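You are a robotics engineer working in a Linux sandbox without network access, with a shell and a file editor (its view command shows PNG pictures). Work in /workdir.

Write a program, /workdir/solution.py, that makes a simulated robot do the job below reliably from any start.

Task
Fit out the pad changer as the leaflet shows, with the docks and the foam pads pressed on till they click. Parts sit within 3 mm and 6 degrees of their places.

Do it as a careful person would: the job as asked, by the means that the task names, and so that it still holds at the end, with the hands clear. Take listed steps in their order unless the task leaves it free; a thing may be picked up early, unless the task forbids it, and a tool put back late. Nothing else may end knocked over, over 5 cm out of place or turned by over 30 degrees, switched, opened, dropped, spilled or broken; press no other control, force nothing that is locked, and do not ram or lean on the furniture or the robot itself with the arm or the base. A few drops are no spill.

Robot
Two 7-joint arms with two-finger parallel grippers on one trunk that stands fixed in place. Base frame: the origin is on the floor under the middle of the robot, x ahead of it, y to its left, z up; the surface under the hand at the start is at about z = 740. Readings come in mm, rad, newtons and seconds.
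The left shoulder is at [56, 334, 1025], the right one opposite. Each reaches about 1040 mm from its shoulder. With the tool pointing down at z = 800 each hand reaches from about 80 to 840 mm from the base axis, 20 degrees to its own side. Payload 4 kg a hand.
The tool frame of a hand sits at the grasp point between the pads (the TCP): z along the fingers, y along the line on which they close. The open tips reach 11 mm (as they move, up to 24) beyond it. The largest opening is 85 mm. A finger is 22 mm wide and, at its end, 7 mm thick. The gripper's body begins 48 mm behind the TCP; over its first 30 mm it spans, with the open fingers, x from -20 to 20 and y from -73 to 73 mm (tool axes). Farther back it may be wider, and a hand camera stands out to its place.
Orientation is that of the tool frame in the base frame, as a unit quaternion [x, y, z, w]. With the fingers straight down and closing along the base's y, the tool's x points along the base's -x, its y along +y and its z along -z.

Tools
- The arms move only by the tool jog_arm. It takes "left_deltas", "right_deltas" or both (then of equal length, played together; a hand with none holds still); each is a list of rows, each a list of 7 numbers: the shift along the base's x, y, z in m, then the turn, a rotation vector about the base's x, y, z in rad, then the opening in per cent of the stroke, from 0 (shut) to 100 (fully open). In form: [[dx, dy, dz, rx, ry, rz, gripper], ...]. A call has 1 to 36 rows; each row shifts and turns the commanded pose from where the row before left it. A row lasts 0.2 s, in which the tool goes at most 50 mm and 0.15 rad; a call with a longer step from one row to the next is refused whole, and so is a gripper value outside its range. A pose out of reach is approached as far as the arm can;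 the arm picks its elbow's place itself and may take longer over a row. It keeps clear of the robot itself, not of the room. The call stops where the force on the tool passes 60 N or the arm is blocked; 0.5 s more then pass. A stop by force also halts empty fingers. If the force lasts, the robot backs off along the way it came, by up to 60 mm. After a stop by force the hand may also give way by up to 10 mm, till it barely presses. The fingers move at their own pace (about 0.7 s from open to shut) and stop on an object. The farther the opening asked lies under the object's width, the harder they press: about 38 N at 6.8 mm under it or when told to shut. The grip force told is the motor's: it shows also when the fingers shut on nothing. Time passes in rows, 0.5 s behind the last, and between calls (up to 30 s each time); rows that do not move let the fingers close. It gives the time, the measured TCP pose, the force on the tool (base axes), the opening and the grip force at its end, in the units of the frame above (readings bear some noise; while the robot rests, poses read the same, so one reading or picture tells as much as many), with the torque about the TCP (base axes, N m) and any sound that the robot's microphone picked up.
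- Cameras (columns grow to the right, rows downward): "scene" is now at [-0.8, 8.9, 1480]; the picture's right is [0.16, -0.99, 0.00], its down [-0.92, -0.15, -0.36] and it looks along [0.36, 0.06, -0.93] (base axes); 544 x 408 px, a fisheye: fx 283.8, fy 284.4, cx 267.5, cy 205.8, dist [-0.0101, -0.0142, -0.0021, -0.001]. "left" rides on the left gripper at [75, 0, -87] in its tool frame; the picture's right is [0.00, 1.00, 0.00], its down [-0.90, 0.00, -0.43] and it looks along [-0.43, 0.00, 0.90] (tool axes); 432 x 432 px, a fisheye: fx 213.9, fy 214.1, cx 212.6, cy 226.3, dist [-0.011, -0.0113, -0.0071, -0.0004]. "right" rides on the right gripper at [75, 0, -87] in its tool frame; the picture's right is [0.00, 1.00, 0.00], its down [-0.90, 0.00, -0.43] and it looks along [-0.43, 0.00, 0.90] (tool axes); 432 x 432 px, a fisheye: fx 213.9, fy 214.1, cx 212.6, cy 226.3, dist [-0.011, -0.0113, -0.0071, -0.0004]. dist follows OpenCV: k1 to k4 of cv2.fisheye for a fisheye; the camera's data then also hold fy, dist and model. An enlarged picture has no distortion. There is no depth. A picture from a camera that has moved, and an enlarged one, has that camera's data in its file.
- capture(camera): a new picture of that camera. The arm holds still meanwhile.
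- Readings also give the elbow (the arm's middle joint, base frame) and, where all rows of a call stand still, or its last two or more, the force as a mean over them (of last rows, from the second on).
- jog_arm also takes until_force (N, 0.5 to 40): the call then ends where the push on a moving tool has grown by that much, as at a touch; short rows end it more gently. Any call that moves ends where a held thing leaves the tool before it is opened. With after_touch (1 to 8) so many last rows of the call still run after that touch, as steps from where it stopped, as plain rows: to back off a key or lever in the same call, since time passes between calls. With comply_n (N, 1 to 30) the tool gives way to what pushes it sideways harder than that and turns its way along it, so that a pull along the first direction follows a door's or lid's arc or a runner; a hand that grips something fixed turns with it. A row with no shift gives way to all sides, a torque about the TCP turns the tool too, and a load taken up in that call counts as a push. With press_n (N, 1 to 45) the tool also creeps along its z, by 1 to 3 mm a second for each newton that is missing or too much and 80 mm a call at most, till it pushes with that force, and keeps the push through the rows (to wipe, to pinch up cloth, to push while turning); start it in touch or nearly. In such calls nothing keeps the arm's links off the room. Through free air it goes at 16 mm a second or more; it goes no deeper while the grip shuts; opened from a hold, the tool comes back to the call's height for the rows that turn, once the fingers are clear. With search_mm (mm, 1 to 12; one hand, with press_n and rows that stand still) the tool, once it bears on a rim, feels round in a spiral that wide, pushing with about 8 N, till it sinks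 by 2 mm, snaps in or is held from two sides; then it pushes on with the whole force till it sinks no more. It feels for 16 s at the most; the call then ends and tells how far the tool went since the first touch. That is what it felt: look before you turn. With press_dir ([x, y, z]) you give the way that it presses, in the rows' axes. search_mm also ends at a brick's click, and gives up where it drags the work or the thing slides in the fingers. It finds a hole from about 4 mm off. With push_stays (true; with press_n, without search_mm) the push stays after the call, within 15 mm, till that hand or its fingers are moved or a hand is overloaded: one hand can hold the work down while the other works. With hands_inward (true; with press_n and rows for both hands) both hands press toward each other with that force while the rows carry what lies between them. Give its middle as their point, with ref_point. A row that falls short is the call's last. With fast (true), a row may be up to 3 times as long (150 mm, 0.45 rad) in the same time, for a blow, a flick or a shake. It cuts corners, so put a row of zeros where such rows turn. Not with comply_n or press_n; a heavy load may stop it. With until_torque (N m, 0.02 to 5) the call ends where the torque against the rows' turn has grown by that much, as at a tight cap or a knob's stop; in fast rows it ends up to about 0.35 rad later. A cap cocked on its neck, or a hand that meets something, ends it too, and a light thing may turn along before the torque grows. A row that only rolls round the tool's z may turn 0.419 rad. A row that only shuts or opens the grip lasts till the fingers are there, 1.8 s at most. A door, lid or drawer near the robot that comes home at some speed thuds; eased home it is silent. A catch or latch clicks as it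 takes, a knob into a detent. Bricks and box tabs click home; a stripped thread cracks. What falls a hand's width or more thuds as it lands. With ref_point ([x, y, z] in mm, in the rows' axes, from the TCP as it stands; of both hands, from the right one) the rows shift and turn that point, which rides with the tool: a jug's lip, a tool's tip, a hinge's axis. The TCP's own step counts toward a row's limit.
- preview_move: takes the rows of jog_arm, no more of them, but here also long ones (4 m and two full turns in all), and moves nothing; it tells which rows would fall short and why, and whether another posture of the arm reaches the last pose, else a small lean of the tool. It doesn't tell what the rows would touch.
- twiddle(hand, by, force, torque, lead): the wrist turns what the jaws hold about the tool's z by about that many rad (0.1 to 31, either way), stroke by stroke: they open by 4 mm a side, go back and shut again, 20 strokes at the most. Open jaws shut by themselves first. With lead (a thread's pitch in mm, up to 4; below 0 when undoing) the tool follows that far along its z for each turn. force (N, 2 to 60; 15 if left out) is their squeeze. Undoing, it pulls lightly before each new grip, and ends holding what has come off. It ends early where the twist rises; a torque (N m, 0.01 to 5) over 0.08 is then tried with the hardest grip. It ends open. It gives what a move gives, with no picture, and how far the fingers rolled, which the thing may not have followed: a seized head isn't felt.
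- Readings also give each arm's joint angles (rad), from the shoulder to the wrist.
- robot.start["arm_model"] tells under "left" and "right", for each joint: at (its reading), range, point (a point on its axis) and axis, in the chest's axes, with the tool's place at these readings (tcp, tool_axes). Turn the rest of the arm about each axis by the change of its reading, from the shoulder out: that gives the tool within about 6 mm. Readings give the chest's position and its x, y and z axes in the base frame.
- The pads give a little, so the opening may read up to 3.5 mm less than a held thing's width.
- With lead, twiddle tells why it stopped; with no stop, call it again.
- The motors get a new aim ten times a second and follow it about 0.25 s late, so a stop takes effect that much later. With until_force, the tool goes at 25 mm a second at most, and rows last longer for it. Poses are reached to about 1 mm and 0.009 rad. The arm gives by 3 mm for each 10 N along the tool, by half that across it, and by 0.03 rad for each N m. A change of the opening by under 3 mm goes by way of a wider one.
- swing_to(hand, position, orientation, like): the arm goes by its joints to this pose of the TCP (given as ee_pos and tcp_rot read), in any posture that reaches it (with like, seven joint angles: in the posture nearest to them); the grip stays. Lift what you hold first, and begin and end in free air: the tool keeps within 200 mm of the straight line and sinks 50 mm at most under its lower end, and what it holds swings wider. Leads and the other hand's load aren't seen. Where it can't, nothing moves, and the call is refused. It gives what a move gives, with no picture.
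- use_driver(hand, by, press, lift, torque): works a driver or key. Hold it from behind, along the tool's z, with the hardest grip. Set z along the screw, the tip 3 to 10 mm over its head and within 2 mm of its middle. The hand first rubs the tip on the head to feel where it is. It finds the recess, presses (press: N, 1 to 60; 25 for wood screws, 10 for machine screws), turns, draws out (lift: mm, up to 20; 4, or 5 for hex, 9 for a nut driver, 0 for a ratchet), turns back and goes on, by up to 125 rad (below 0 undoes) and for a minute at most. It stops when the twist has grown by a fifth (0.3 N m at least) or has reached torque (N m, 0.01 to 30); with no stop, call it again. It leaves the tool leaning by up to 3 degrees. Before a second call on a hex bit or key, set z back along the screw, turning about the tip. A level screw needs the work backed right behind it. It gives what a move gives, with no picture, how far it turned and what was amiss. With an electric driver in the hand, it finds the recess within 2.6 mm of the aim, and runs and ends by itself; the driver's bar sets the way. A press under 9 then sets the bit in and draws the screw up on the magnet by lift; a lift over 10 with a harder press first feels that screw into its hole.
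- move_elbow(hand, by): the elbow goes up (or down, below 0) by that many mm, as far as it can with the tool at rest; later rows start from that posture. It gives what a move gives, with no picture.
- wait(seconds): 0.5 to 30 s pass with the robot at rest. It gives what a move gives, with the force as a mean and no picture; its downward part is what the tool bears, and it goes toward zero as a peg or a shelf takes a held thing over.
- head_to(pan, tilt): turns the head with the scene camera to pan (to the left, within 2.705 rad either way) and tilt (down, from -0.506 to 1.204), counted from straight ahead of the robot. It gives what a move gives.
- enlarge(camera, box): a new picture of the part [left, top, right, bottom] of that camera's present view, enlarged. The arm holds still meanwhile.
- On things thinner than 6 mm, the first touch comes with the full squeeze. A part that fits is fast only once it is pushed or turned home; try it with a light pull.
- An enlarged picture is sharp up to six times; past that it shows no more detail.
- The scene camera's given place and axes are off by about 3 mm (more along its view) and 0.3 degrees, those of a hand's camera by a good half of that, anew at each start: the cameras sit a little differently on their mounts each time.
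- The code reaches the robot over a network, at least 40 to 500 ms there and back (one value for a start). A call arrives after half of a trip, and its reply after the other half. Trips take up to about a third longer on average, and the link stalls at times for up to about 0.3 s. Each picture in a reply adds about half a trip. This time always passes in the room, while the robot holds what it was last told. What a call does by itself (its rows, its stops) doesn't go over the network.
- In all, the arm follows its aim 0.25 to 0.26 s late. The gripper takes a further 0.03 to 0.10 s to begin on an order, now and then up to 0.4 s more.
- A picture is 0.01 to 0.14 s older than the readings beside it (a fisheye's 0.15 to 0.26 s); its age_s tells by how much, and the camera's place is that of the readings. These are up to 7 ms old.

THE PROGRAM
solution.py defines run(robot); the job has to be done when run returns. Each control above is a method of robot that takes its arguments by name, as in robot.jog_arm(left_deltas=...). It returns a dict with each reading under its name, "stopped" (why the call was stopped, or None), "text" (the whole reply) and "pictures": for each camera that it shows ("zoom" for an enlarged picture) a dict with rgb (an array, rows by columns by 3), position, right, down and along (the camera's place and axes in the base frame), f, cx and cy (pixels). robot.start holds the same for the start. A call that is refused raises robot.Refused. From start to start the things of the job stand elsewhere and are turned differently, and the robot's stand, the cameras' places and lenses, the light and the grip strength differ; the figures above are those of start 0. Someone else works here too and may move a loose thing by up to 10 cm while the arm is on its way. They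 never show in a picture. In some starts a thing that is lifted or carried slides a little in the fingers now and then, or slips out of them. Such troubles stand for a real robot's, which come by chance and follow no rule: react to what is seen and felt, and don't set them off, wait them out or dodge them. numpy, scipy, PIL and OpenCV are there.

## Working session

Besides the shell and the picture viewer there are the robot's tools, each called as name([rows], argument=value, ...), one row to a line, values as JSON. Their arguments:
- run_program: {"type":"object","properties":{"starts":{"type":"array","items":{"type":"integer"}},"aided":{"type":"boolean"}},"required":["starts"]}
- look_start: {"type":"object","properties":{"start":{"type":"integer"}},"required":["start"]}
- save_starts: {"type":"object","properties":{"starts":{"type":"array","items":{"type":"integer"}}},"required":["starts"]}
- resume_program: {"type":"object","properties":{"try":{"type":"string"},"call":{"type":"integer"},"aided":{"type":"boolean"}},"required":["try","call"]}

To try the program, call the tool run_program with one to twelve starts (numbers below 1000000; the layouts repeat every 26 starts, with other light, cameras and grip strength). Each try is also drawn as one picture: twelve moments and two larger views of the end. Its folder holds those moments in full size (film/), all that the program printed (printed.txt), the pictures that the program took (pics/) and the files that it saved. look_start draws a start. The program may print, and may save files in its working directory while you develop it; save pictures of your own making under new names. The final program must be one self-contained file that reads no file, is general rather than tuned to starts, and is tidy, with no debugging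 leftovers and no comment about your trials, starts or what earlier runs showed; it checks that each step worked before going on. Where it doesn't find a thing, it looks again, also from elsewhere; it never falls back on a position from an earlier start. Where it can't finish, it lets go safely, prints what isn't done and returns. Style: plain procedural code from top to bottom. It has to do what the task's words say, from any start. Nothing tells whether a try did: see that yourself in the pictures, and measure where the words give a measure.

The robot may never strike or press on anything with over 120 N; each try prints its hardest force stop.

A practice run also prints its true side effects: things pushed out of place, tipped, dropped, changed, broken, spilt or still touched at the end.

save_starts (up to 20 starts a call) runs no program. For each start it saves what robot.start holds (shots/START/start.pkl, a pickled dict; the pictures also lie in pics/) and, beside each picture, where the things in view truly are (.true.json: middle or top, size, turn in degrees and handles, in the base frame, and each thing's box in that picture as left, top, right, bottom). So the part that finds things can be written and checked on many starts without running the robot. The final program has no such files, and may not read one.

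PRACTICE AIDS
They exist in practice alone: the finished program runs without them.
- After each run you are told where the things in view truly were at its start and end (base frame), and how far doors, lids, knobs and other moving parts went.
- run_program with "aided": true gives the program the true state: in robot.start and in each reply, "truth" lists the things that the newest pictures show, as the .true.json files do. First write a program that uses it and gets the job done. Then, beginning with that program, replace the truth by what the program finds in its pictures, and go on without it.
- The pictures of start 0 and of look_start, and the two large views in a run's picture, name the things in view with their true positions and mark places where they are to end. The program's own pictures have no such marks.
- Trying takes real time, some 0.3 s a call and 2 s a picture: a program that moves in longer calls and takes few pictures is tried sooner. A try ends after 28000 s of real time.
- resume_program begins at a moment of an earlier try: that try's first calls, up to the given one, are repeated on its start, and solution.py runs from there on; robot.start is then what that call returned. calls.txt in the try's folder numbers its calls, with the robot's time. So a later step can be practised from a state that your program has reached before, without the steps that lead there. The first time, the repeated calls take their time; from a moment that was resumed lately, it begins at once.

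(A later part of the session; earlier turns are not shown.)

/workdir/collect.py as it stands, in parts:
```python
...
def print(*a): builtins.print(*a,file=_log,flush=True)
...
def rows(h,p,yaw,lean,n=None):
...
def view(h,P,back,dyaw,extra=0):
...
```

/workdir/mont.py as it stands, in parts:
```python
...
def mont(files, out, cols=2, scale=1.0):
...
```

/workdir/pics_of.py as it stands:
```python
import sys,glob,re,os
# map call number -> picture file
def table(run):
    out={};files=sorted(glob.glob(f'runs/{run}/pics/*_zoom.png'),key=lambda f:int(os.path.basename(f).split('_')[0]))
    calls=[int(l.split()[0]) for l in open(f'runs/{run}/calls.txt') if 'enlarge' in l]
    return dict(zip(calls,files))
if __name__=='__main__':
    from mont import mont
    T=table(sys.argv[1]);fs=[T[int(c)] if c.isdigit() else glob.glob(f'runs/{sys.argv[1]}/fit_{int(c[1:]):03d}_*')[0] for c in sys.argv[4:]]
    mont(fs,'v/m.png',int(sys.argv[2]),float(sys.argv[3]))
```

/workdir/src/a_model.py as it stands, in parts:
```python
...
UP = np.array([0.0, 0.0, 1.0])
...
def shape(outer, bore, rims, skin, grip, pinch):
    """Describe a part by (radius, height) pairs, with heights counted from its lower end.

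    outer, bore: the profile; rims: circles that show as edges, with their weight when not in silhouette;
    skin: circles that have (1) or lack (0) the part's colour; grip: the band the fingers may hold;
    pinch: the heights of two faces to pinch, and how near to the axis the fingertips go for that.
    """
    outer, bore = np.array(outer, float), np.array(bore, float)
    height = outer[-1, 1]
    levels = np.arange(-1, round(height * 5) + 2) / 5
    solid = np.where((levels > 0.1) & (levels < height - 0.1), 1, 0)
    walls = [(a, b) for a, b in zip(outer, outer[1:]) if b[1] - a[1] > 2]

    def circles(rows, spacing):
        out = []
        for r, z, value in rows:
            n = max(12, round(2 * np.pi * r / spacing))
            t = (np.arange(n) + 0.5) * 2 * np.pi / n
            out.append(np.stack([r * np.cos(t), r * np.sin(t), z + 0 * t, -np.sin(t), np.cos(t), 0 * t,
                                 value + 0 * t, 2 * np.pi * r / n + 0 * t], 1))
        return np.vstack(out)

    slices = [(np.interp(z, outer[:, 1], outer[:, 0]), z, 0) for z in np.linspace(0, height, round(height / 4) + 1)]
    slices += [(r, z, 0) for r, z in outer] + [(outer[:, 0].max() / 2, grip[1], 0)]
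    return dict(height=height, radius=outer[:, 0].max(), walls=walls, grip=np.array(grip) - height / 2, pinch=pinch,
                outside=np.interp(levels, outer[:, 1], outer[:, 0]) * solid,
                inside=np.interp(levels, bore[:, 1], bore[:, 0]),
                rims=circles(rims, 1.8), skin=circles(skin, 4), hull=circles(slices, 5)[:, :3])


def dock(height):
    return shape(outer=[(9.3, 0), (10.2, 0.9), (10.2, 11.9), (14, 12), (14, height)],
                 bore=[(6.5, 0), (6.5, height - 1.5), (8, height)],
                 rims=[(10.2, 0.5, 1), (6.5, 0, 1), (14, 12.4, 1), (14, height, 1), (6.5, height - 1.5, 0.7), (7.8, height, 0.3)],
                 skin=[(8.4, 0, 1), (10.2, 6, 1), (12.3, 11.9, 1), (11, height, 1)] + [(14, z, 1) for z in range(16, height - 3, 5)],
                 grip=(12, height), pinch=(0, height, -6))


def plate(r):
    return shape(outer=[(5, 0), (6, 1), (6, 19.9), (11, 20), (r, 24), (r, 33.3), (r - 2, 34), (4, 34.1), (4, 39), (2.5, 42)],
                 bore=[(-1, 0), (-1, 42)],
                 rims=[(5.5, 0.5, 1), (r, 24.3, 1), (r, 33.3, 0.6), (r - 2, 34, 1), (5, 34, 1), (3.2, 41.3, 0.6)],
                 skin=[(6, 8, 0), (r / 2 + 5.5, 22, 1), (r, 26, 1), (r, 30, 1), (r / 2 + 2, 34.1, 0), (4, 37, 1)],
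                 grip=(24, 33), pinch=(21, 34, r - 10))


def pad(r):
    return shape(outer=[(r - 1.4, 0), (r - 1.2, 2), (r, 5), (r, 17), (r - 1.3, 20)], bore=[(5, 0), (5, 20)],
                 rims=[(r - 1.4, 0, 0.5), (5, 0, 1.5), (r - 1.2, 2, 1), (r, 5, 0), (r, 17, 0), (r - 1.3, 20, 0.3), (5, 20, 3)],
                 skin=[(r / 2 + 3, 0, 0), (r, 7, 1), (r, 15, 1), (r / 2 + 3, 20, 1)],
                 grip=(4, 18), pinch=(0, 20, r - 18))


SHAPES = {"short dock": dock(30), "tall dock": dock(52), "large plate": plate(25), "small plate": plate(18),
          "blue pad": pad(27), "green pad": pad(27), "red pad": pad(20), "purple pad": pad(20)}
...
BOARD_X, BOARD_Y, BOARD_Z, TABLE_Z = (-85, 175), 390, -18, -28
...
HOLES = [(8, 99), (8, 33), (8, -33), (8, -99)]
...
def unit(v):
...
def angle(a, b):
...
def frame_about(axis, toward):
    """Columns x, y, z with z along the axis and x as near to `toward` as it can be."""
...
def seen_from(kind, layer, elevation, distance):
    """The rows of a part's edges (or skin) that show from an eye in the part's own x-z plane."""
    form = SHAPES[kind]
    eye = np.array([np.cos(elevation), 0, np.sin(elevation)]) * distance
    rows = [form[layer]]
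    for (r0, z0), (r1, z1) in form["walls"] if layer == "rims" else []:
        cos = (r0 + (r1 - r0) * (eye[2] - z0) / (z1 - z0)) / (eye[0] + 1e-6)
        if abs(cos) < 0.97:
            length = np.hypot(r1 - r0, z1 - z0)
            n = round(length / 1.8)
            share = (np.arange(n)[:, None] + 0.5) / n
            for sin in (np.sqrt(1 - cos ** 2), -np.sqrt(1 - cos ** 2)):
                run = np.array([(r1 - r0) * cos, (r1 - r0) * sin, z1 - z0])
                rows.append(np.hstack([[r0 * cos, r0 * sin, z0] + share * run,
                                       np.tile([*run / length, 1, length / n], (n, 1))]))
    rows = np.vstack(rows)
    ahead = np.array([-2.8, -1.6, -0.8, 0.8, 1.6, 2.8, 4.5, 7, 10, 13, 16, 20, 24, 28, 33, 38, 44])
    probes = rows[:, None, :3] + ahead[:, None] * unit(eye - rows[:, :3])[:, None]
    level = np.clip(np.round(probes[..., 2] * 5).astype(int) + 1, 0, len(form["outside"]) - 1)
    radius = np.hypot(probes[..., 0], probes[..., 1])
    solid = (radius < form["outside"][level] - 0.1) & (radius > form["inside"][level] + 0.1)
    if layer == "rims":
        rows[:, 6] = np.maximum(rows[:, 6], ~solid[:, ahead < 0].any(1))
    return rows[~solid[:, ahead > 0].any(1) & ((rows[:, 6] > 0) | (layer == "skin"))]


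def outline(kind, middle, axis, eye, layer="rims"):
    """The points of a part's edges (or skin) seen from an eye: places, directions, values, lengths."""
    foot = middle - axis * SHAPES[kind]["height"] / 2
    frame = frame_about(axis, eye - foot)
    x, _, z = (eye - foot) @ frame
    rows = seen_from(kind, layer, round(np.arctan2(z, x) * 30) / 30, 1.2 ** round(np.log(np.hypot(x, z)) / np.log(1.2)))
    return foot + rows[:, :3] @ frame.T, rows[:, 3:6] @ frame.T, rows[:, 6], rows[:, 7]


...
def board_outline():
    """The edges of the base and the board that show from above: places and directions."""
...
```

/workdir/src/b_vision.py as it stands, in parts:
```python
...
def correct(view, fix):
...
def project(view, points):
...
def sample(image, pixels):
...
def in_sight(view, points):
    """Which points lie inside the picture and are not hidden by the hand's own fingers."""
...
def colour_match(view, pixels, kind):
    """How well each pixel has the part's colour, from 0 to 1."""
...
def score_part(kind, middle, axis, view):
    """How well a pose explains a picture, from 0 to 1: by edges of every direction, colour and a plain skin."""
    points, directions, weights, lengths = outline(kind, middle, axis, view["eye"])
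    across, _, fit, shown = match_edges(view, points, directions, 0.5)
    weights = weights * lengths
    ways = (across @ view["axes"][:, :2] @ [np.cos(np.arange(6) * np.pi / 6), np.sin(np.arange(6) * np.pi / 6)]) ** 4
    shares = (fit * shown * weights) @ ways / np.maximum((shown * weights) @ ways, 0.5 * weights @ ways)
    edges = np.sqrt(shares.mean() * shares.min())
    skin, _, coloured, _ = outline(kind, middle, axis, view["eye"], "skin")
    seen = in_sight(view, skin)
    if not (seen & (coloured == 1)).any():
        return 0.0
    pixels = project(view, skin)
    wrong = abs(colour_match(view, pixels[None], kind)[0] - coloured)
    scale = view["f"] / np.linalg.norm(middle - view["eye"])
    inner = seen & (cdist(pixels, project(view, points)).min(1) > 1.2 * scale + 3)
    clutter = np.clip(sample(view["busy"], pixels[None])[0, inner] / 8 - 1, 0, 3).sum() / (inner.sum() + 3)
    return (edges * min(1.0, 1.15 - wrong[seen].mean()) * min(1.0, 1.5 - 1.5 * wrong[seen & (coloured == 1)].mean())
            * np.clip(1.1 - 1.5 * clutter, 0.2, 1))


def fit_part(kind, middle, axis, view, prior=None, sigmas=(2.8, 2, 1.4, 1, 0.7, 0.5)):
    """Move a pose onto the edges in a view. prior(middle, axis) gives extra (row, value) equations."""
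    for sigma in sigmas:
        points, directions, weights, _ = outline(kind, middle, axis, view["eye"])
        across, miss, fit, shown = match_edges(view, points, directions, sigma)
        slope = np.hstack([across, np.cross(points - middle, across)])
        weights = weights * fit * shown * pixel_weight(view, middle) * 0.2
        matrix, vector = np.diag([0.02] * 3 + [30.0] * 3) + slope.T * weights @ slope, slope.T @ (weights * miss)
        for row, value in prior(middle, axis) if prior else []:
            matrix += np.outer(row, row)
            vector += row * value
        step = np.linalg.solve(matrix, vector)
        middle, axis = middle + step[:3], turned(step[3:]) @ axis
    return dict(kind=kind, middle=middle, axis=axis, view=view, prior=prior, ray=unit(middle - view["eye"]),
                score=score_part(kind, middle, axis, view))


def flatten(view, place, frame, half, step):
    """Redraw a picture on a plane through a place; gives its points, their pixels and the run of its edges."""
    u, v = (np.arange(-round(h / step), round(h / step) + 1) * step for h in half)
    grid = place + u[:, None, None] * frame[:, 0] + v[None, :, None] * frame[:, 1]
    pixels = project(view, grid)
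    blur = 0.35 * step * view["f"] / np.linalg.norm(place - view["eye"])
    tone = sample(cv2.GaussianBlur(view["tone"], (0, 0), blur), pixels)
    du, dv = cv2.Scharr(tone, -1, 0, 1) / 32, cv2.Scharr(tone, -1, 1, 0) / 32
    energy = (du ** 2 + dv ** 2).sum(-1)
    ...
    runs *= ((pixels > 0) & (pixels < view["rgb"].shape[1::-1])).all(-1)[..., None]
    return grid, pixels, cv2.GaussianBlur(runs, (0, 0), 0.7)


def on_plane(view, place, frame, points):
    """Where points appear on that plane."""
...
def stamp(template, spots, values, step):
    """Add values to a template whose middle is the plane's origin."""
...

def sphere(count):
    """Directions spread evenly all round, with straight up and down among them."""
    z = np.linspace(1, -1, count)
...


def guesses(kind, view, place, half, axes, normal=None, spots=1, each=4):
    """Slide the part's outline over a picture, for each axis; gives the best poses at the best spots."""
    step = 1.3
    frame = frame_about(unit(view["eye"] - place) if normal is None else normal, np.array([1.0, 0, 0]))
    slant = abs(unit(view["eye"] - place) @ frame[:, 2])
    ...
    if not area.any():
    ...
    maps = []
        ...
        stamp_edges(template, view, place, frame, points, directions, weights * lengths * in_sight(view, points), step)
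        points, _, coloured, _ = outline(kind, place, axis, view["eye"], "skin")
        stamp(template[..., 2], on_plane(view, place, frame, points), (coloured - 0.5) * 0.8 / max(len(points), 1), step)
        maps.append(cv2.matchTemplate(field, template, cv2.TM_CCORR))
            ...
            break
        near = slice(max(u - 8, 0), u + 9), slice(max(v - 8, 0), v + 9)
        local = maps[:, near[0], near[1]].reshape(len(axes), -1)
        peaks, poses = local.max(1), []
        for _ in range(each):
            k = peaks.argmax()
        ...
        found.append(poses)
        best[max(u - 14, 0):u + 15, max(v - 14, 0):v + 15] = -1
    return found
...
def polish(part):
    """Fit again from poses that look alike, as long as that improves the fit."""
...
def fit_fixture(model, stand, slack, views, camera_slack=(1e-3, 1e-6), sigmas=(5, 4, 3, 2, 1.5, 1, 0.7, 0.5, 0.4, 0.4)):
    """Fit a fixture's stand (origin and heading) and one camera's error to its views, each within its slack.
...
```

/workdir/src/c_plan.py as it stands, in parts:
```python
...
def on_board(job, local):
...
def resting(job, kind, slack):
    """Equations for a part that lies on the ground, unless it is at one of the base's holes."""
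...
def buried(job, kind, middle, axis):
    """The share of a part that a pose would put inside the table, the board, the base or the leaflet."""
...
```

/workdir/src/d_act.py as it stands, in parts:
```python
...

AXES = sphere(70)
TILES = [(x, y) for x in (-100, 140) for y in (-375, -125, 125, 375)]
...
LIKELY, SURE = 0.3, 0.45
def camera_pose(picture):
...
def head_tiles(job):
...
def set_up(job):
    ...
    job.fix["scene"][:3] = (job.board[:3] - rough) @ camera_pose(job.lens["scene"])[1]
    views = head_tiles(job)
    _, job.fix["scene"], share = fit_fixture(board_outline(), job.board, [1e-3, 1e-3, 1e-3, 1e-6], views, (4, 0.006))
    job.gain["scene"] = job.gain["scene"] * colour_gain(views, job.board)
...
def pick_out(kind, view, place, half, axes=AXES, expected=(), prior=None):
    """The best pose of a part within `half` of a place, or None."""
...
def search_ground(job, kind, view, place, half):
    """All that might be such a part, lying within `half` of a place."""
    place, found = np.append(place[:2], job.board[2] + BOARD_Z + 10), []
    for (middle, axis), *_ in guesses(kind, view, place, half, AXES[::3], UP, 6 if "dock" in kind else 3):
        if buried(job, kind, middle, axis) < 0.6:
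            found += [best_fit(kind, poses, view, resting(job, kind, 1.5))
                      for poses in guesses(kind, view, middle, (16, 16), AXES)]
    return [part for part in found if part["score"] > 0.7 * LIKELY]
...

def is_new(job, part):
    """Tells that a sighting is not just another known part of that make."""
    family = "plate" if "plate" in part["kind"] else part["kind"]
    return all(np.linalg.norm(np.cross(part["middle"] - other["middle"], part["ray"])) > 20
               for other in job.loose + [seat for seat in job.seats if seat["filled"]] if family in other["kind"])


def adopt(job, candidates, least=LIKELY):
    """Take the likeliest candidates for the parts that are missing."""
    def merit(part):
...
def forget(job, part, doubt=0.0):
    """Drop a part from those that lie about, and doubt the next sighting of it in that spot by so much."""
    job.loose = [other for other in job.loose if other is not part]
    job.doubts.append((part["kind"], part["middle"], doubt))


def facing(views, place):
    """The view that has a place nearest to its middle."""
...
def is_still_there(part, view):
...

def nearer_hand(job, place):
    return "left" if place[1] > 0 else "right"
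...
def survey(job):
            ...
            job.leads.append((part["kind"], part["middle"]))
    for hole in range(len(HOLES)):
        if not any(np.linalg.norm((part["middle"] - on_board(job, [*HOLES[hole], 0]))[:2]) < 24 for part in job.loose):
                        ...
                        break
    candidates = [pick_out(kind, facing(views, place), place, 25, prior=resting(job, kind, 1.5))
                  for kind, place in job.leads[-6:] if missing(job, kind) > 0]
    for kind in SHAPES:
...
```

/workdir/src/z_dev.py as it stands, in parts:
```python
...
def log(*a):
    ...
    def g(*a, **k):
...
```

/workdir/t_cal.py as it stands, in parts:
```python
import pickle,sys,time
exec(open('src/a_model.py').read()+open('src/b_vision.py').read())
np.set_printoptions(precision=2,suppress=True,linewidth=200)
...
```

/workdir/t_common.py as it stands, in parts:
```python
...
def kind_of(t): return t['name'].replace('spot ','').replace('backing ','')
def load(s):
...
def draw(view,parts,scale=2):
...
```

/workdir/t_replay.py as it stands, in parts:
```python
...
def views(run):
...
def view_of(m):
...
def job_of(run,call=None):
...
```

View /workdir/v/m.png

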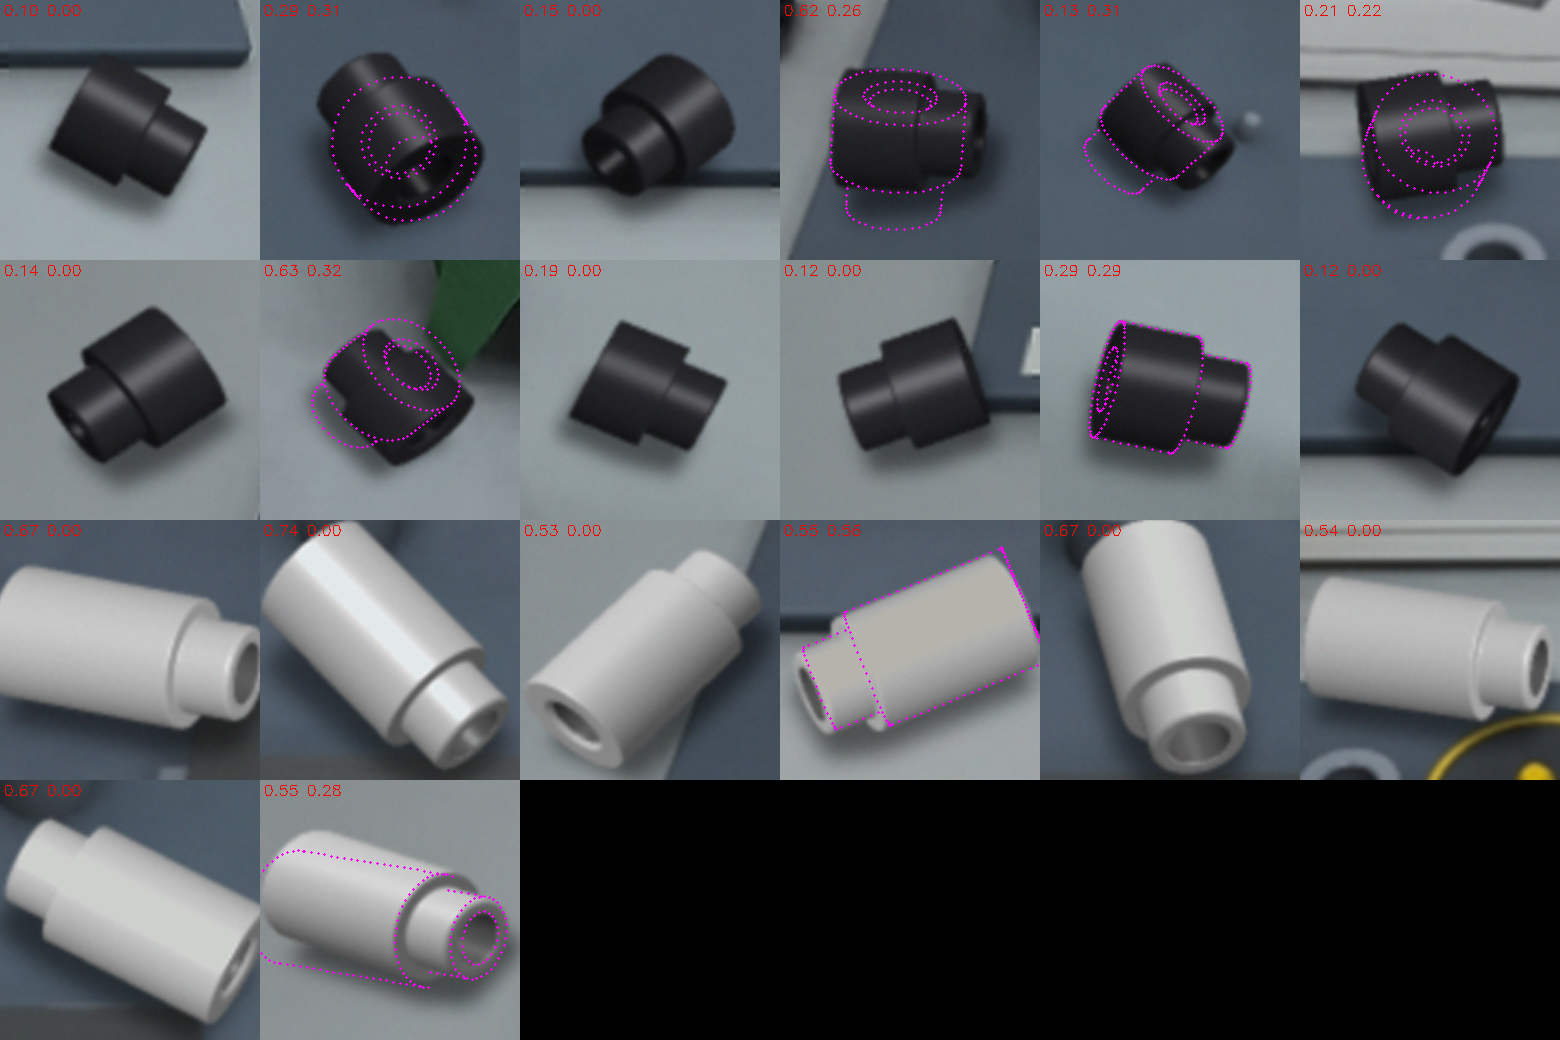

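```bash
cd /workdir; python3 - <<'E'
s=open('src/a_model.py').read()
old=s[s.index('    ahead = np.array([-2.8'):s.index('def outline(')]
new='''    ahead = np.array([-2.8, -1.6, -0.8, 0.8, 1.6, 2.8, 4.5, 7, 10, 13, 16, 20, 24, 28, 33, 38, 44])
    rays = unit(eye - rows[:, :3])
    probes = rows[:, None, :3] + ahead[:, None] * rays[:, None]
    level = np.clip(np.round(probes[..., 2] * 5).astype(int) + 1, 0, len(form["outside"]) - 1)
    radius = np.hypot(probes[..., 0], probes[..., 1])
    solid = (radius < form["outside"][level] - 0.1) & (radius > form["inside"][level] + 0.1)
    if layer == "rims":
        rows[:, 6] = np.maximum(rows[:, 6], ~solid[:, ahead < 0].any(1))
        return rows[~solid[:, ahead > 0].any(1) & (rows[:, 6] > 0)]
    rows[:, 7] *= (rows[:, 3:6] * rays).sum(1)
    return rows[~solid[:, ahead > 0].any(1) & (rows[:, 7] > 0)]


'''
s=s.replace(old,new)
old=s[s.index('    def circles(rows, spacing):'):s.index('    slices = [(np.interp')]
new='''    def circles(rows, spacing):
        """Rows of place, direction (the tangent or, if a slope is given, the normal), value and length."""
        out = []
        for r, z, value, *slope in rows:
            n = max(12, round(2 * np.pi * r / spacing))
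            t = (np.arange(n) + 0.5) * 2 * np.pi / n
            radial, ones = np.stack([np.cos(t), np.sin(t), 0 * t], 1), np.ones((n, 1))
            way = radial * np.sqrt(1 - slope[0] ** 2) + UP * slope[0] if slope else np.cross(UP, radial)
            out.append(np.hstack([radial * r + UP * z, way, ones * value, ones * 2 * np.pi * r / n]))
        return np.vstack(out)

'''
s=s.replace(old,new)
s=s.replace('''skin=[(8.4, 0, 1), (10.2, 6, 1), (12.3, 11.9, 1), (11, height, 1)] + [(14, z, 1) for z in range(16, height - 3, 5)],''',
'''skin=[(8.4, 0, 1, -1), (10.2, 6, 1, 0), (12.3, 11.9, 1, -1), (11, height, 1, 1),
                       *[(14, z, 1, 0) for z in range(16, height - 3, 5)]],''')
s=s.replace('''skin=[(6, 8, 0), (r / 2 + 5.5, 22, 1), (r, 26, 1), (r, 30, 1), (r / 2 + 2, 34.1, 0), (4, 37, 1)],''',
'''skin=[(6, 8, 0, 0), (r / 2 + 5.5, 22, 1, -0.92), (r, 26, 1, 0), (r, 30, 1, 0),
                       (r / 2 + 2, 34.1, 0, 1), (4, 37, 1, 0), (1.5, 42, 1, 1)],''')
s=s.replace('''skin=[(r / 2 + 3, 0, 0), (r, 7, 1), (r, 15, 1), (r / 2 + 3, 20, 1)],''','''skin=[(r / 2 + 3, 0, 0, -1), (r, 7, 1, 0), (r, 15, 1, 0), (r / 2 + 3, 20, 1, 1)],''')
s=s.replace('''    skin: circles that have (1) or lack (0) the part's colour; grip: the band the fingers may hold;
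    pinch: the heights of two faces to pinch, and how near to the axis the fingertips go for that.''','''    skin: circles that have (1) or lack (0) the part's colour, and how far they face up (1) or down (-1);
    grip: the band the fingers may hold; pinch: the heights of two faces to pinch, and how near to the
    axis the fingertips go for that.''')
s=s.replace("places, directions, values, lengths.","places, directions, values, sizes.")
open('src/a_model.py','w').write(s)

s=open('src/b_vision.py').read()
old=s[s.index('    skin, _, coloured, _ = outline(kind, middle, axis, view["eye"], "skin")\n    seen'):s.index('def fit_part(')]
new='''    skin, _, coloured, areas = outline(kind, middle, axis, view["eye"], "skin")
    areas = areas * in_sight(view, skin)
    if areas @ coloured == 0:
        return 0.0
    pixels = project(view, skin)
    wrong = abs(colour_match(view, pixels[None], kind)[0] - coloured)
    colour = min(1, 1.15 - np.average(wrong, weights=areas)) * min(1, 1.5 - 1.5 * np.average(wrong, weights=areas * coloured))
    scale = view["f"] / np.linalg.norm(middle - view["eye"])
    inner = (areas > 0) & (cdist(pixels, project(view, points)).min(1) > 1.2 * scale + 3)
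    clutter = np.clip((sample(view["busy"], pixels[None])[0, inner] - PAR['c0']) / PAR['c1'], 0, 3).sum() / (inner.sum() + 3)
    return edges * colour * np.clip(1.1 - 1.5 * clutter, 0.2, 1)


PAR = dict(c0=8, c1=8, s1=1.3, s2=1.3, blur=0.7, each=4)
import os; PAR.update(eval('dict(%s)' % os.environ.get('PAR', '')))


'''
s=s.replace(old,new)
s=s.replace('''        points, _, coloured, _ = outline(kind, place, axis, view["eye"], "skin")
        stamp(template[..., 2], on_plane(view, place, frame, points), (coloured - 0.5) * 0.8 / max(len(points), 1), step)''',
'''        points, _, coloured, areas = outline(kind, place, axis, view["eye"], "skin")
        stamp(template[..., 2], on_plane(view, place, frame, points), 0.8 * (coloured - 0.5) * areas / areas.sum(), step)''')
open('src/b_vision.py','w').write(s)
E
cat > t_head2.py <<'E'
"""real tiles: true scores at the true place, false scores elsewhere. Caches the false poses."""
from t_replay import *
def scenes():
    for run in sorted(os.path.basename(r) for r in glob.glob('runs/01[2-4]_*')):
        job=job_of(run,0);job.loose=[]
        M=[m for m in views(run) if m['camera']=='scene']
        rough=np.array([float(x) for x in [l for l in open(f'runs/{run}/log.txt') if 'fit_fix' in l][0].split('[')[1].split(']')[0].split()])
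        M=[m for m in M if m['call']>=31 and any(np.linalg.norm(m['place']-on_board(job,[x,y,BOARD_Z]))<.1 for x,y in TILES)][:8]
        V=[view_of(m) for m in M]
        if run in('014_start33','014_start59'):
            d=json.load(open(M[0]['file'][:-3]+'json'))
            import glob as g
            f=[json.load(open(x)) for x in g.glob(f'runs/{run}/pics/*scene.json')][-1]
            fix=np.append((job.board[:3]-rough[:3])@camera_pose(f)[1],[0,0,0])
            for v in V: correct(v,fix)
            _,fix,sh=fit_fixture(board_outline(),job.board,[1e-3,1e-3,1e-3,1e-6],V,(4,.006))
        yield run,job,M,V
if __name__=='__main__':
    part=int(sys.argv[1]);out=[]
    for i,(run,job,M,V) in enumerate(scenes()):
        if i%2!=part: continue
        T={(t['name'],tuple(np.round(np.array(t['centre'])/3))):t for m in M for t in m['truth'] if kind_of(t) in SHAPES}.values()
        t0=time.time();C=[]
        for k in SHAPES:
            for j,(v,m) in enumerate(zip(V,M)):
                for p in search_ground(job,k,v,m['place'],(130,135)):
                    p=polish(p);p['merit']=p['score']-2*buried(job,k,p['middle'],p['axis'])
                    t=min(T,key=lambda t:np.linalg.norm(p['middle']-t['centre']));d=np.linalg.norm(p['middle']-t['centre'])
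                    p['true']=d<20 and kind_of(t)==k;p['on']=d<22;p['right']=p['true'] and abs(angle(p['axis'],UP)-t['tilt'])<12 and d<6;p['t']=t
                    C.append(p);out.append((run,j,k,p['middle'],p['axis'],p['true'],p['right'],p['on']))
        line=''
        for t in T:
            p=max([p for p in C if p['true'] and p['t'] is t],key=lambda p:p['merit'],default=None)
            if p is None or p['merit']<.5 or not p['right']: line+=' [%s T%d %s]'%(kind_of(t),t['tilt'],'none' if p is None else '%.2f t%d'%(p['merit'],angle(p['axis'],UP)))
        F=sorted([p for p in C if not p['true'] and not p['on'] and p['merit']>.3],key=lambda p:-p['merit'])
        print(run,len(T),'%.0fs'%(time.time()-t0),line,'FALSE',*['%s %.2f'%(p['kind'],p['merit']) for p in F[:4]],flush=True)
    pickle.dump(out,open(f'/tmp/cands{part}.pkl','wb'))
E
export OMP_NUM_THREADS=1; (PAR="c0=16,c1=12" python3 t_synth.py short 40 1 &  PAR="c0=20,c1=12" python3 t_synth.py short 40 1 2; wait)
```

```text
short dock   n40 ideal min 0.47 p10 0.56 med 0.69 | found 38 right 33 weak(<.4) 7  2.9s each
short dock   n40 ideal min 0.56 p10 0.59 med 0.69 | found 38 right 33 weak(<.4) 7  2.9s each
```

```bash
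cd /workdir; python3 - <<'E'
s=open('src/b_vision.py').read()
s=s.replace('''def guesses(kind, view, place, half, axes, normal=None, spots=1, each=4):''','''def guesses(kind, view, place, half, axes, normal=None, spots=1, step=1.3):''')
s=s.replace('''    step = 1.3
    frame = frame_about(unit''','''    frame = frame_about(unit''')
s=s.replace("for _ in range(each):","for _ in range(PAR['each']):")
s=s.replace("near = slice(max(u - 8, 0), u + 9), slice(max(v - 8, 0), v + 9)","near = around(u, v, round(10 / step))")
s=s.replace("best[max(u - 14, 0):u + 15, max(v - 14, 0):v + 15] = -1","best[around(u, v, round(18 / step))] = -1")
s=s.replace('''def guesses(''','''def around(u, v, reach):
    return slice(max(u - reach, 0), u + reach + 1), slice(max(v - reach, 0), v + reach + 1)


def guesses(''')
s=s.replace("PAR = dict(c0=8, c1=8, s1=1.3, s2=1.3, blur=0.7, each=4)","PAR = dict(c0=17, c1=12, s1=1.3, s2=1.3, blur=0.7, each=4, n1=24, r1=0, n2=70, r2=0, spots=6)")
s=s.replace("cv2.GaussianBlur(runs, (0, 0), 0.7)","cv2.GaussianBlur(runs, (0, 0), PAR['blur'])")
old=s[s.index('def sphere(count):'):s.index('def around(')]
new='''def sphere(count, level):
    """Directions spread evenly all round, from straight up to straight down, and some more that are level."""
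    z = np.append(np.linspace(1, -1, count), np.zeros(level))
    t = np.append(np.arange(count) * np.pi * (3 - np.sqrt(5)), np.arange(level) * 2 * np.pi / max(level, 1))
    return np.stack([np.sqrt(1 - z ** 2) * np.cos(t), np.sqrt(1 - z ** 2) * np.sin(t), z], 1)


'''
s=s.replace(old,new)
open('src/b_vision.py','w').write(s)
s=open('src/d_act.py').read()
s=s.replace("AXES = sphere(70)","AXES, FEW_AXES = sphere(PAR['n2'], PAR['r2']), sphere(PAR['n1'], PAR['r1'])")
s=s.replace('''AXES[::3], UP, 6 if "dock" in kind else 3)''','''FEW_AXES, UP, PAR['spots'] if "dock" in kind else 3, PAR['s1'])''')
s=s.replace('''guesses(kind, view, middle, (16, 16), AXES)]''','''guesses(kind, view, middle, (16, 16), AXES, step=PAR['s2'])]''')
open('src/d_act.py','w').write(s)
E
export OMP_NUM_THREADS=1
t(){ PAR="$1" python3 t_synth.py dock 40 1 $2 | sed "s/^/$1 /" | sed 's/ideal.*|//'; }
(t "s1=2.2,n1=24,r1=15,n2=70,r2=25" 1 & t "s1=1.3,n1=24,r1=15,n2=70,r2=25" 2; wait)
(t "s1=2.2,n1=24,r1=15,n2=70,r2=25,s2=1.8" 3 & t "s1=1.8,n1=16,r1=25,n2=70,r2=25,each=6" 4; wait)
```

```text
s1=2.2,n1=24,r1=15,n2=70,r2=25 short dock   n40  found 39 right 39 weak(<.4) 1  3.0s each
s1=2.2,n1=24,r1=15,n2=70,r2=25 tall dock    n40  found 37 right 36 weak(<.4) 3  3.5s each
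s1=1.3,n1=24,r1=15,n2=70,r2=25 short dock   n40  found 39 right 39 weak(<.4) 1  3.3s each
s1=1.3,n1=24,r1=15,n2=70,r2=25 tall dock    n40  found 38 right 37 weak(<.4) 2  3.7s each
s1=2.2,n1=24,r1=15,n2=70,r2=25,s2=1.8 short dock   n40  found 38 right 38 weak(<.4) 2  2.1s each
s1=2.2,n1=24,r1=15,n2=70,r2=25,s2=1.8 tall dock    n40  found 37 right 37 weak(<.4) 3  2.5s each
s1=1.8,n1=16,r1=25,n2=70,r2=25,each=6 short dock   n40  found 40 right 40 weak(<.4) 0  2.2s each
s1=1.8,n1=16,r1=25,n2=70,r2=25,each=6 tall dock    n40  found 39 right 38 weak(<.4) 1  3.3s each
```

```bash
cd /workdir; export OMP_NUM_THREADS=1
t(){ PAR="$1" python3 t_synth.py $3 $4 $5 $2 | sed "s/^/$1 /" ; }
P="s1=1.8,n1=16,r1=25,n2=70,r2=25,each=6,s2=1.5"
(t "$P" 1 dock 60 2 & t "$P" 2 plate,red,blue 35 1; wait)
```

```text
s1=1.8,n1=16,r1=25,n2=70,r2=25,each=6,s2=1.5 large plate  n35 ideal min 0.58 p10 0.75 med 0.84 | found 34 right 34 weak(<.4) 1  2.2s each
s1=1.8,n1=16,r1=25,n2=70,r2=25,each=6,s2=1.5 small plate  n35 ideal min 0.34 p10 0.49 med 0.73 | found 32 right 30 weak(<.4) 4  1.4s each
s1=1.8,n1=16,r1=25,n2=70,r2=25,each=6,s2=1.5 blue pad     n35 ideal min 0.64 p10 0.73 med 0.79 | found 35 right 35 weak(<.4) 0  1.7s each
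s1=1.8,n1=16,r1=25,n2=70,r2=25,each=6,s2=1.5 red pad      n35 ideal min 0.56 p10 0.72 med 0.80 | found 35 right 34 weak(<.4) 0  1.4s each
s1=1.8,n1=16,r1=25,n2=70,r2=25,each=6,s2=1.5 short dock   n60 ideal min 0.47 p10 0.58 med 0.68 | found 60 right 59 weak(<.4) 0  2.1s each
s1=1.8,n1=16,r1=25,n2=70,r2=25,each=6,s2=1.5 tall dock    n60 ideal min 0.43 p10 0.52 med 0.64 | found 60 right 57 weak(<.4) 1  3.5s each
```

```bash
cd /workdir; python3 -c "
import cv2,numpy as np
a=cv2.imread('v/m1.png');b=cv2.imread('v/m2.png');w=max(a.shape[1],b.shape[1])
p=lambda i:np.pad(i,((0,0),(0,w-i.shape[1]),(0,0)))
cv2.imwrite('v/m.png',cv2.resize(np.vstack([p(a),p(b)]),None,fx=.8,fy=.8))"
```

```text
(no output)
```

View /workdir/v/m.png

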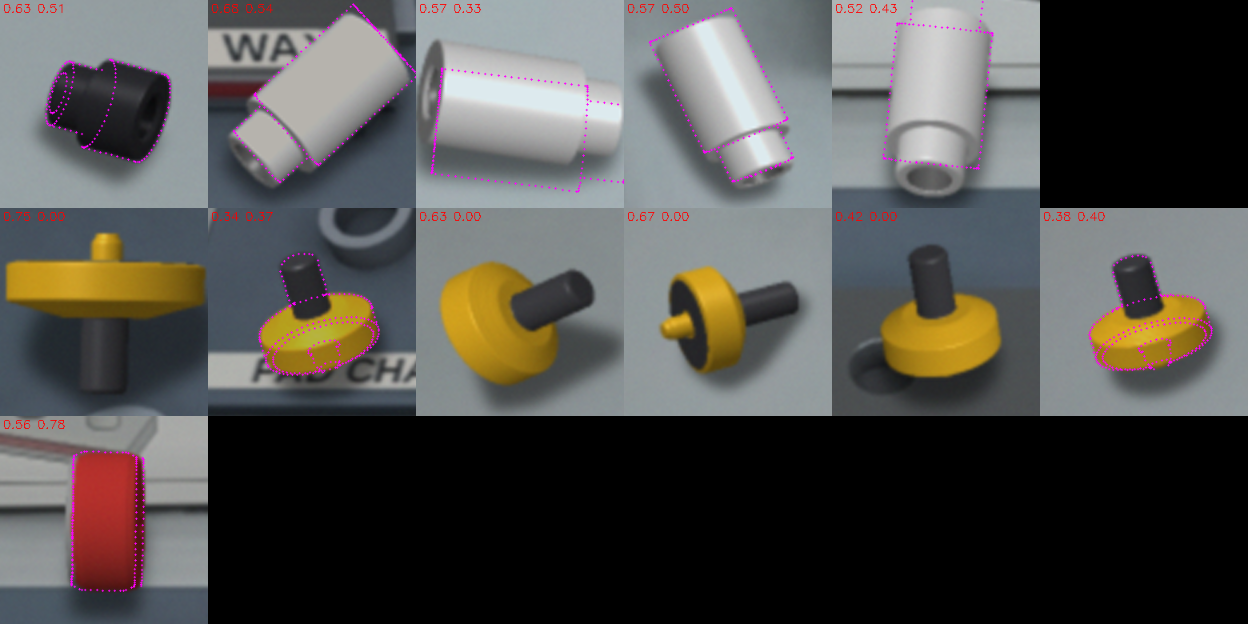

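```bash
cd /workdir; export OMP_NUM_THREADS=1
python3 - <<'E'
s=open('src/d_act.py').read()
s=s.replace('''PAR['spots'] if "dock" in kind else 3''','''PAR['spots']''')
open('src/d_act.py','w').write(s)
s=open('src/a_model.py').read()
s=s.replace("rims=[(5.5, 0.5, 1), (r, 24.3, 1),","rims=[(5.5, 0.5, 1), (6.2, 19.7, 1), (r, 24.3, 1),")
open('src/a_model.py','w').write(s)
s=open('src/b_vision.py').read()
s=s.replace("PAR = dict(c0=17, c1=12, s1=1.3, s2=1.3, blur=0.7, each=4, n1=24, r1=0, n2=70, r2=0, spots=6)","PAR = dict(c0=17, c1=12, s1=1.8, s2=1.5, blur=0.7, each=6, n1=20, r1=21, n2=70, r2=25, spots=6)")
open('src/b_vision.py','w').write(s)
E
t(){ PAR="$1" python3 t_synth.py $3 $4 $5 $2 | sed "s/^/$1 /" ; }
(t "" 1 plate 35 1 & t "" 2 plate 35 5; wait); (python3 t_head2.py 0 & python3 t_head2.py 1; wait)
```

```text
 large plate  n35 ideal min 0.56 p10 0.76 med 0.84 | found 35 right 35 weak(<.4) 0  2.4s each
 small plate  n35 ideal min 0.34 p10 0.50 med 0.72 | found 33 right 31 weak(<.4) 3  2.1s each
 large plate  n35 ideal min 0.32 p10 0.54 med 0.80 | found 34 right 34 weak(<.4) 3  2.2s each
 small plate  n35 ideal min 0.28 p10 0.63 med 0.79 | found 35 right 35 weak(<.4) 0  2.8s each
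012_start10 0 0s  FALSE
012_start3 0 0s  FALSE
012_start4 0 0s  FALSE
012_start6 0 0s  FALSE
013_start1 12 87s  [short dock T0 0.42 t29] FALSE tall dock 0.42 tall dock 0.40 tall dock 0.40 tall dock 0.36
013_start2 12 93s  [green pad T0 0.64 t3] FALSE tall dock 0.41 short dock 0.32 short dock 0.32 tall dock 0.32
013_start9 12 101s  [tall dock T90 0.52 t66] FALSE tall dock 0.36 short dock 0.33 tall dock 0.32 tall dock 0.32
013_start8 12 107s  FALSE tall dock 0.40 tall dock 0.35 green pad 0.34 short dock 0.33
014_start26 12 93s  [small plate T63 0.27 t64] FALSE tall dock 0.35 short dock 0.34 tall dock 0.34 short dock 0.33
014_start31 12 104s  FALSE tall dock 0.43 tall dock 0.38 short dock 0.34 tall dock 0.34
014_start33 12 96s  [red pad T0 0.71 t3] FALSE tall dock 0.46 tall dock 0.46 tall dock 0.40 tall dock 0.37
Still running in the background as job /tmp/bash_jobs.1000/1327b3ac5db9 (pid 4229).
```

```bash
sleep 200; cat /tmp/bash_jobs.1000/1327b3ac5db9/stdout | tail -6; cd /workdir; cat > t_x.py <<'E'
from t_head2 import *
ims=[]
want={'013_start1':('short dock',0),'013_start9':('tall dock',90),'014_start26':('small plate',63),'013_start2':('green pad',0),'014_start33':('red pad',0)}
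for run,job,M,V in scenes():
    if run not in want: continue
    k,tilt=want[run]
    T={(t['name'],tuple(np.round(np.array(t['centre'])/3))):t for m in M for t in m['truth'] if kind_of(t)==k and abs(t['tilt']-tilt)<2}.values()
    for t in T:
        c=np.array(t['centre']);v=facing(V,c);p=pick_out(k,v,c,20,prior=resting(job,k,1.5))
        print(run,k,c,p and (p['middle'],p['axis'],p['score'],buried(job,k,p['middle'],p['axis'])))
        cc=(project(v,c)*3).astype(int)
        for ps in ([p] if p else [],[]):
            ims.append(np.pad(draw(v,ps,3),((130,130),(130,130),(0,0)))[cc[1]:cc[1]+260,cc[0]:cc[0]+260])
mont(ims,'v/m.png',6,1)
E
OMP_NUM_THREADS=1 python3 t_x.py
```

```text
014_start33 12 96s  [red pad T0 0.71 t3] FALSE tall dock 0.46 tall dock 0.46 tall dock 0.40 tall dock 0.37
014_start37 12 101s  FALSE tall dock 0.40 tall dock 0.40 short dock 0.35 short dock 0.33
014_start38 12 116s  FALSE tall dock 0.43 tall dock 0.43 tall dock 0.41 tall dock 0.39
014_start57 12 101s  FALSE tall dock 0.41 tall dock 0.37 short dock 0.37 tall dock 0.35
014_start59 12 102s  [red pad T0 0.71 t3] FALSE tall dock 0.45 tall dock 0.40 tall dock 0.40 tall dock 0.35
014_start63 12 108s  FALSE tall dock 0.42 tall dock 0.37 tall dock 0.34 tall dock 0.34
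013_start1 short dock [737.  92. 765.] (array([739.7 ,  92.34, 767.21]), array([-0.48, -0.06,  0.87]), np.float64(0.4201859979898389), np.float64(0.0))
013_start1 short dock [609. 280. 765.] (array([610.08, 280.39, 764.6 ]), array([-0.  , -0.01,  1.  ]), np.float64(0.7510715704057201), np.float64(0.0))
013_start2 green pad [ 792. -320.  750.] (array([ 783.84, -316.02,  757.83]), array([ 0.06, -0.02,  1.  ]), np.float64(0.6433367037047859), np.float64(0.0))
013_start9 tall dock [794. -14. 754.] (array([792.36, -13.47, 754.1 ]), array([1.  , 0.02, 0.02]), np.float64(0.5426247362439279), np.float64(0.0))
014_start26 small plate [786. 244. 754.] None
014_start33 red pad [ 587. -305.  750.] (array([ 579.84, -301.26,  759.05]), array([ 0.06, -0.03,  1.  ]), np.float64(0.7080331630435135), np.float64(0.0))
```

View /workdir/v/m.png

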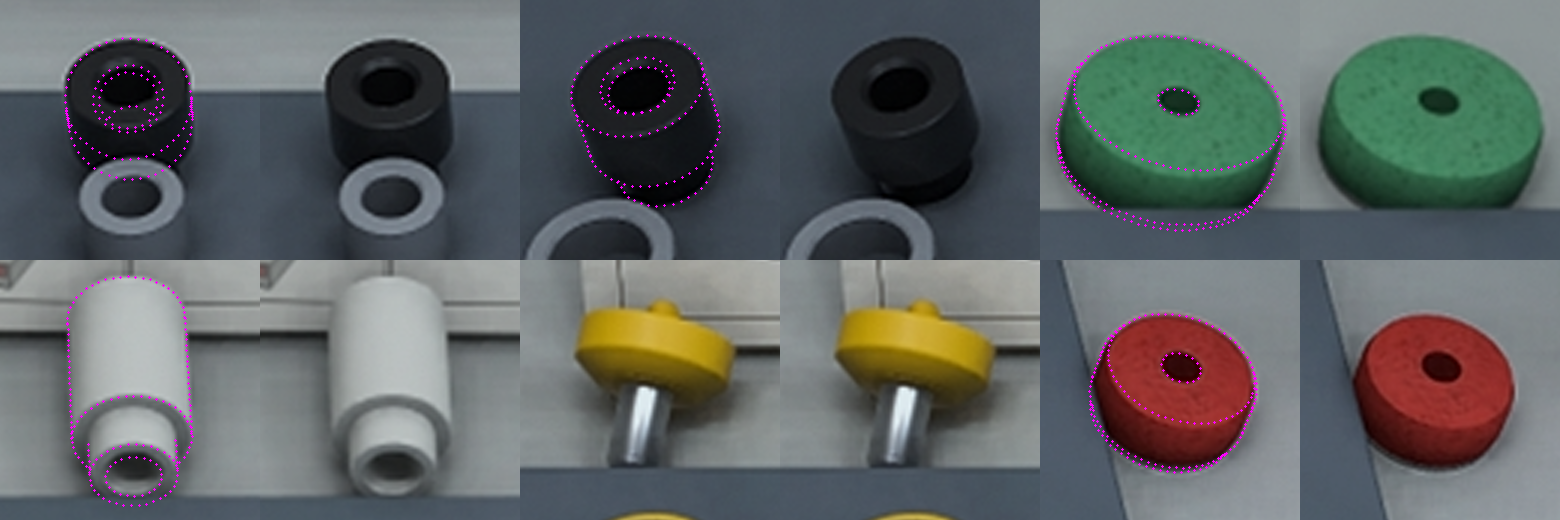

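```bash
cd /workdir; python3 - <<'E'
s=open('src/b_vision.py').read()
s=s.replace('''    inner = (areas > 0) & (cdist''','''    inner = (areas * coloured > 0) & (cdist''')
s=s.replace('''(sample(view["busy"], pixels[None])[0, inner] - PAR['c0']) / PAR['c1'], 0, 3)''','''sample(view["busy"], pixels[None])[0, inner] / 12 - 1.4, 0, 3)''')
i=s.index("PAR = dict(");j=s.index("def fit_part(")
s=s[:i]+s[j:]
s=s.replace("PAR['blur']","0.7").replace("PAR['each']","6").replace("spots=1, step=1.3","spots=1, step=1.4").replace("max(level, 1)","level")
open('src/b_vision.py','w').write(s)

s=open('src/d_act.py').read()
s=s.replace("sphere(PAR['n2'], PAR['r2']), sphere(PAR['n1'], PAR['r1'])","sphere(70, 25), sphere(20, 21)")
s=s.replace("UP, PAR['spots'], PAR['s1'])","UP, spots=6, step=1.8)").replace(", step=PAR['s2'])",")")
old=s[s.index("def is_new("):s.index("def adopt(")]
new='''def is_new(job, part):
    """Tells that a sighting is neither in the place of a known part nor in line with one of its make."""
    family = "plate" if "plate" in part["kind"] else part["kind"]
    return (all(np.linalg.norm(part["middle"] - other["middle"]) > 22 for other in job.loose)
            and all(np.linalg.norm(np.cross(part["middle"] - other["middle"], part["ray"])) > 20
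                    for other in job.loose + [seat for seat in job.seats if seat["filled"]] if family in other["kind"]))


'''
s=s.replace(old,new)
s=s.replace('''    job.doubts.append((part["kind"], part["middle"], doubt))
''','''    if doubt:
        job.doubts.append((part["kind"], part["middle"], doubt))
''')
s=s.replace('''def nearer_hand(job, place):''','''def nearer_hand(place):''').replace("nearer_hand(job, ","nearer_hand(")
old=s[s.index('''    views = head_tiles(job)
    for part in job.loose:'''):s.index('''    for hole in range(len(HOLES)):''')]
new='''    views, candidates = head_tiles(job), []
    for part in job.loose:
        if not is_still_there(part, facing(views, part["middle"])):
            forget(job, part)
            if part["score"] > SURE:
                job.leads.append((part["kind"], part["middle"]))
            if part["view"]["fingers"]:  # What a hand saw from close by counts more than a faint sighting.
                candidates.append(dict(part, score=SURE + 0.05, fitted=True))
'''
s=s.replace(old,new)
s=s.replace('''    candidates = [pick_out(kind, facing(views, place), place, 25, prior=resting(job, kind, 1.5))
                  for kind''','''    candidates += [pick_out(kind, facing(views, place), place, 25, prior=resting(job, kind, 1.5))
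                   for kind''')
open('src/d_act.py','w').write(s)
E
grep -n "fitted" src/*.py
```

```text
src/d_act.py:315:                candidates.append(dict(part, score=SURE + 0.05, fitted=True))
src/d_act.py:606:    print("Not done: " + ", ".join(undone) if undone else "The pad changer is fitted out.")
```

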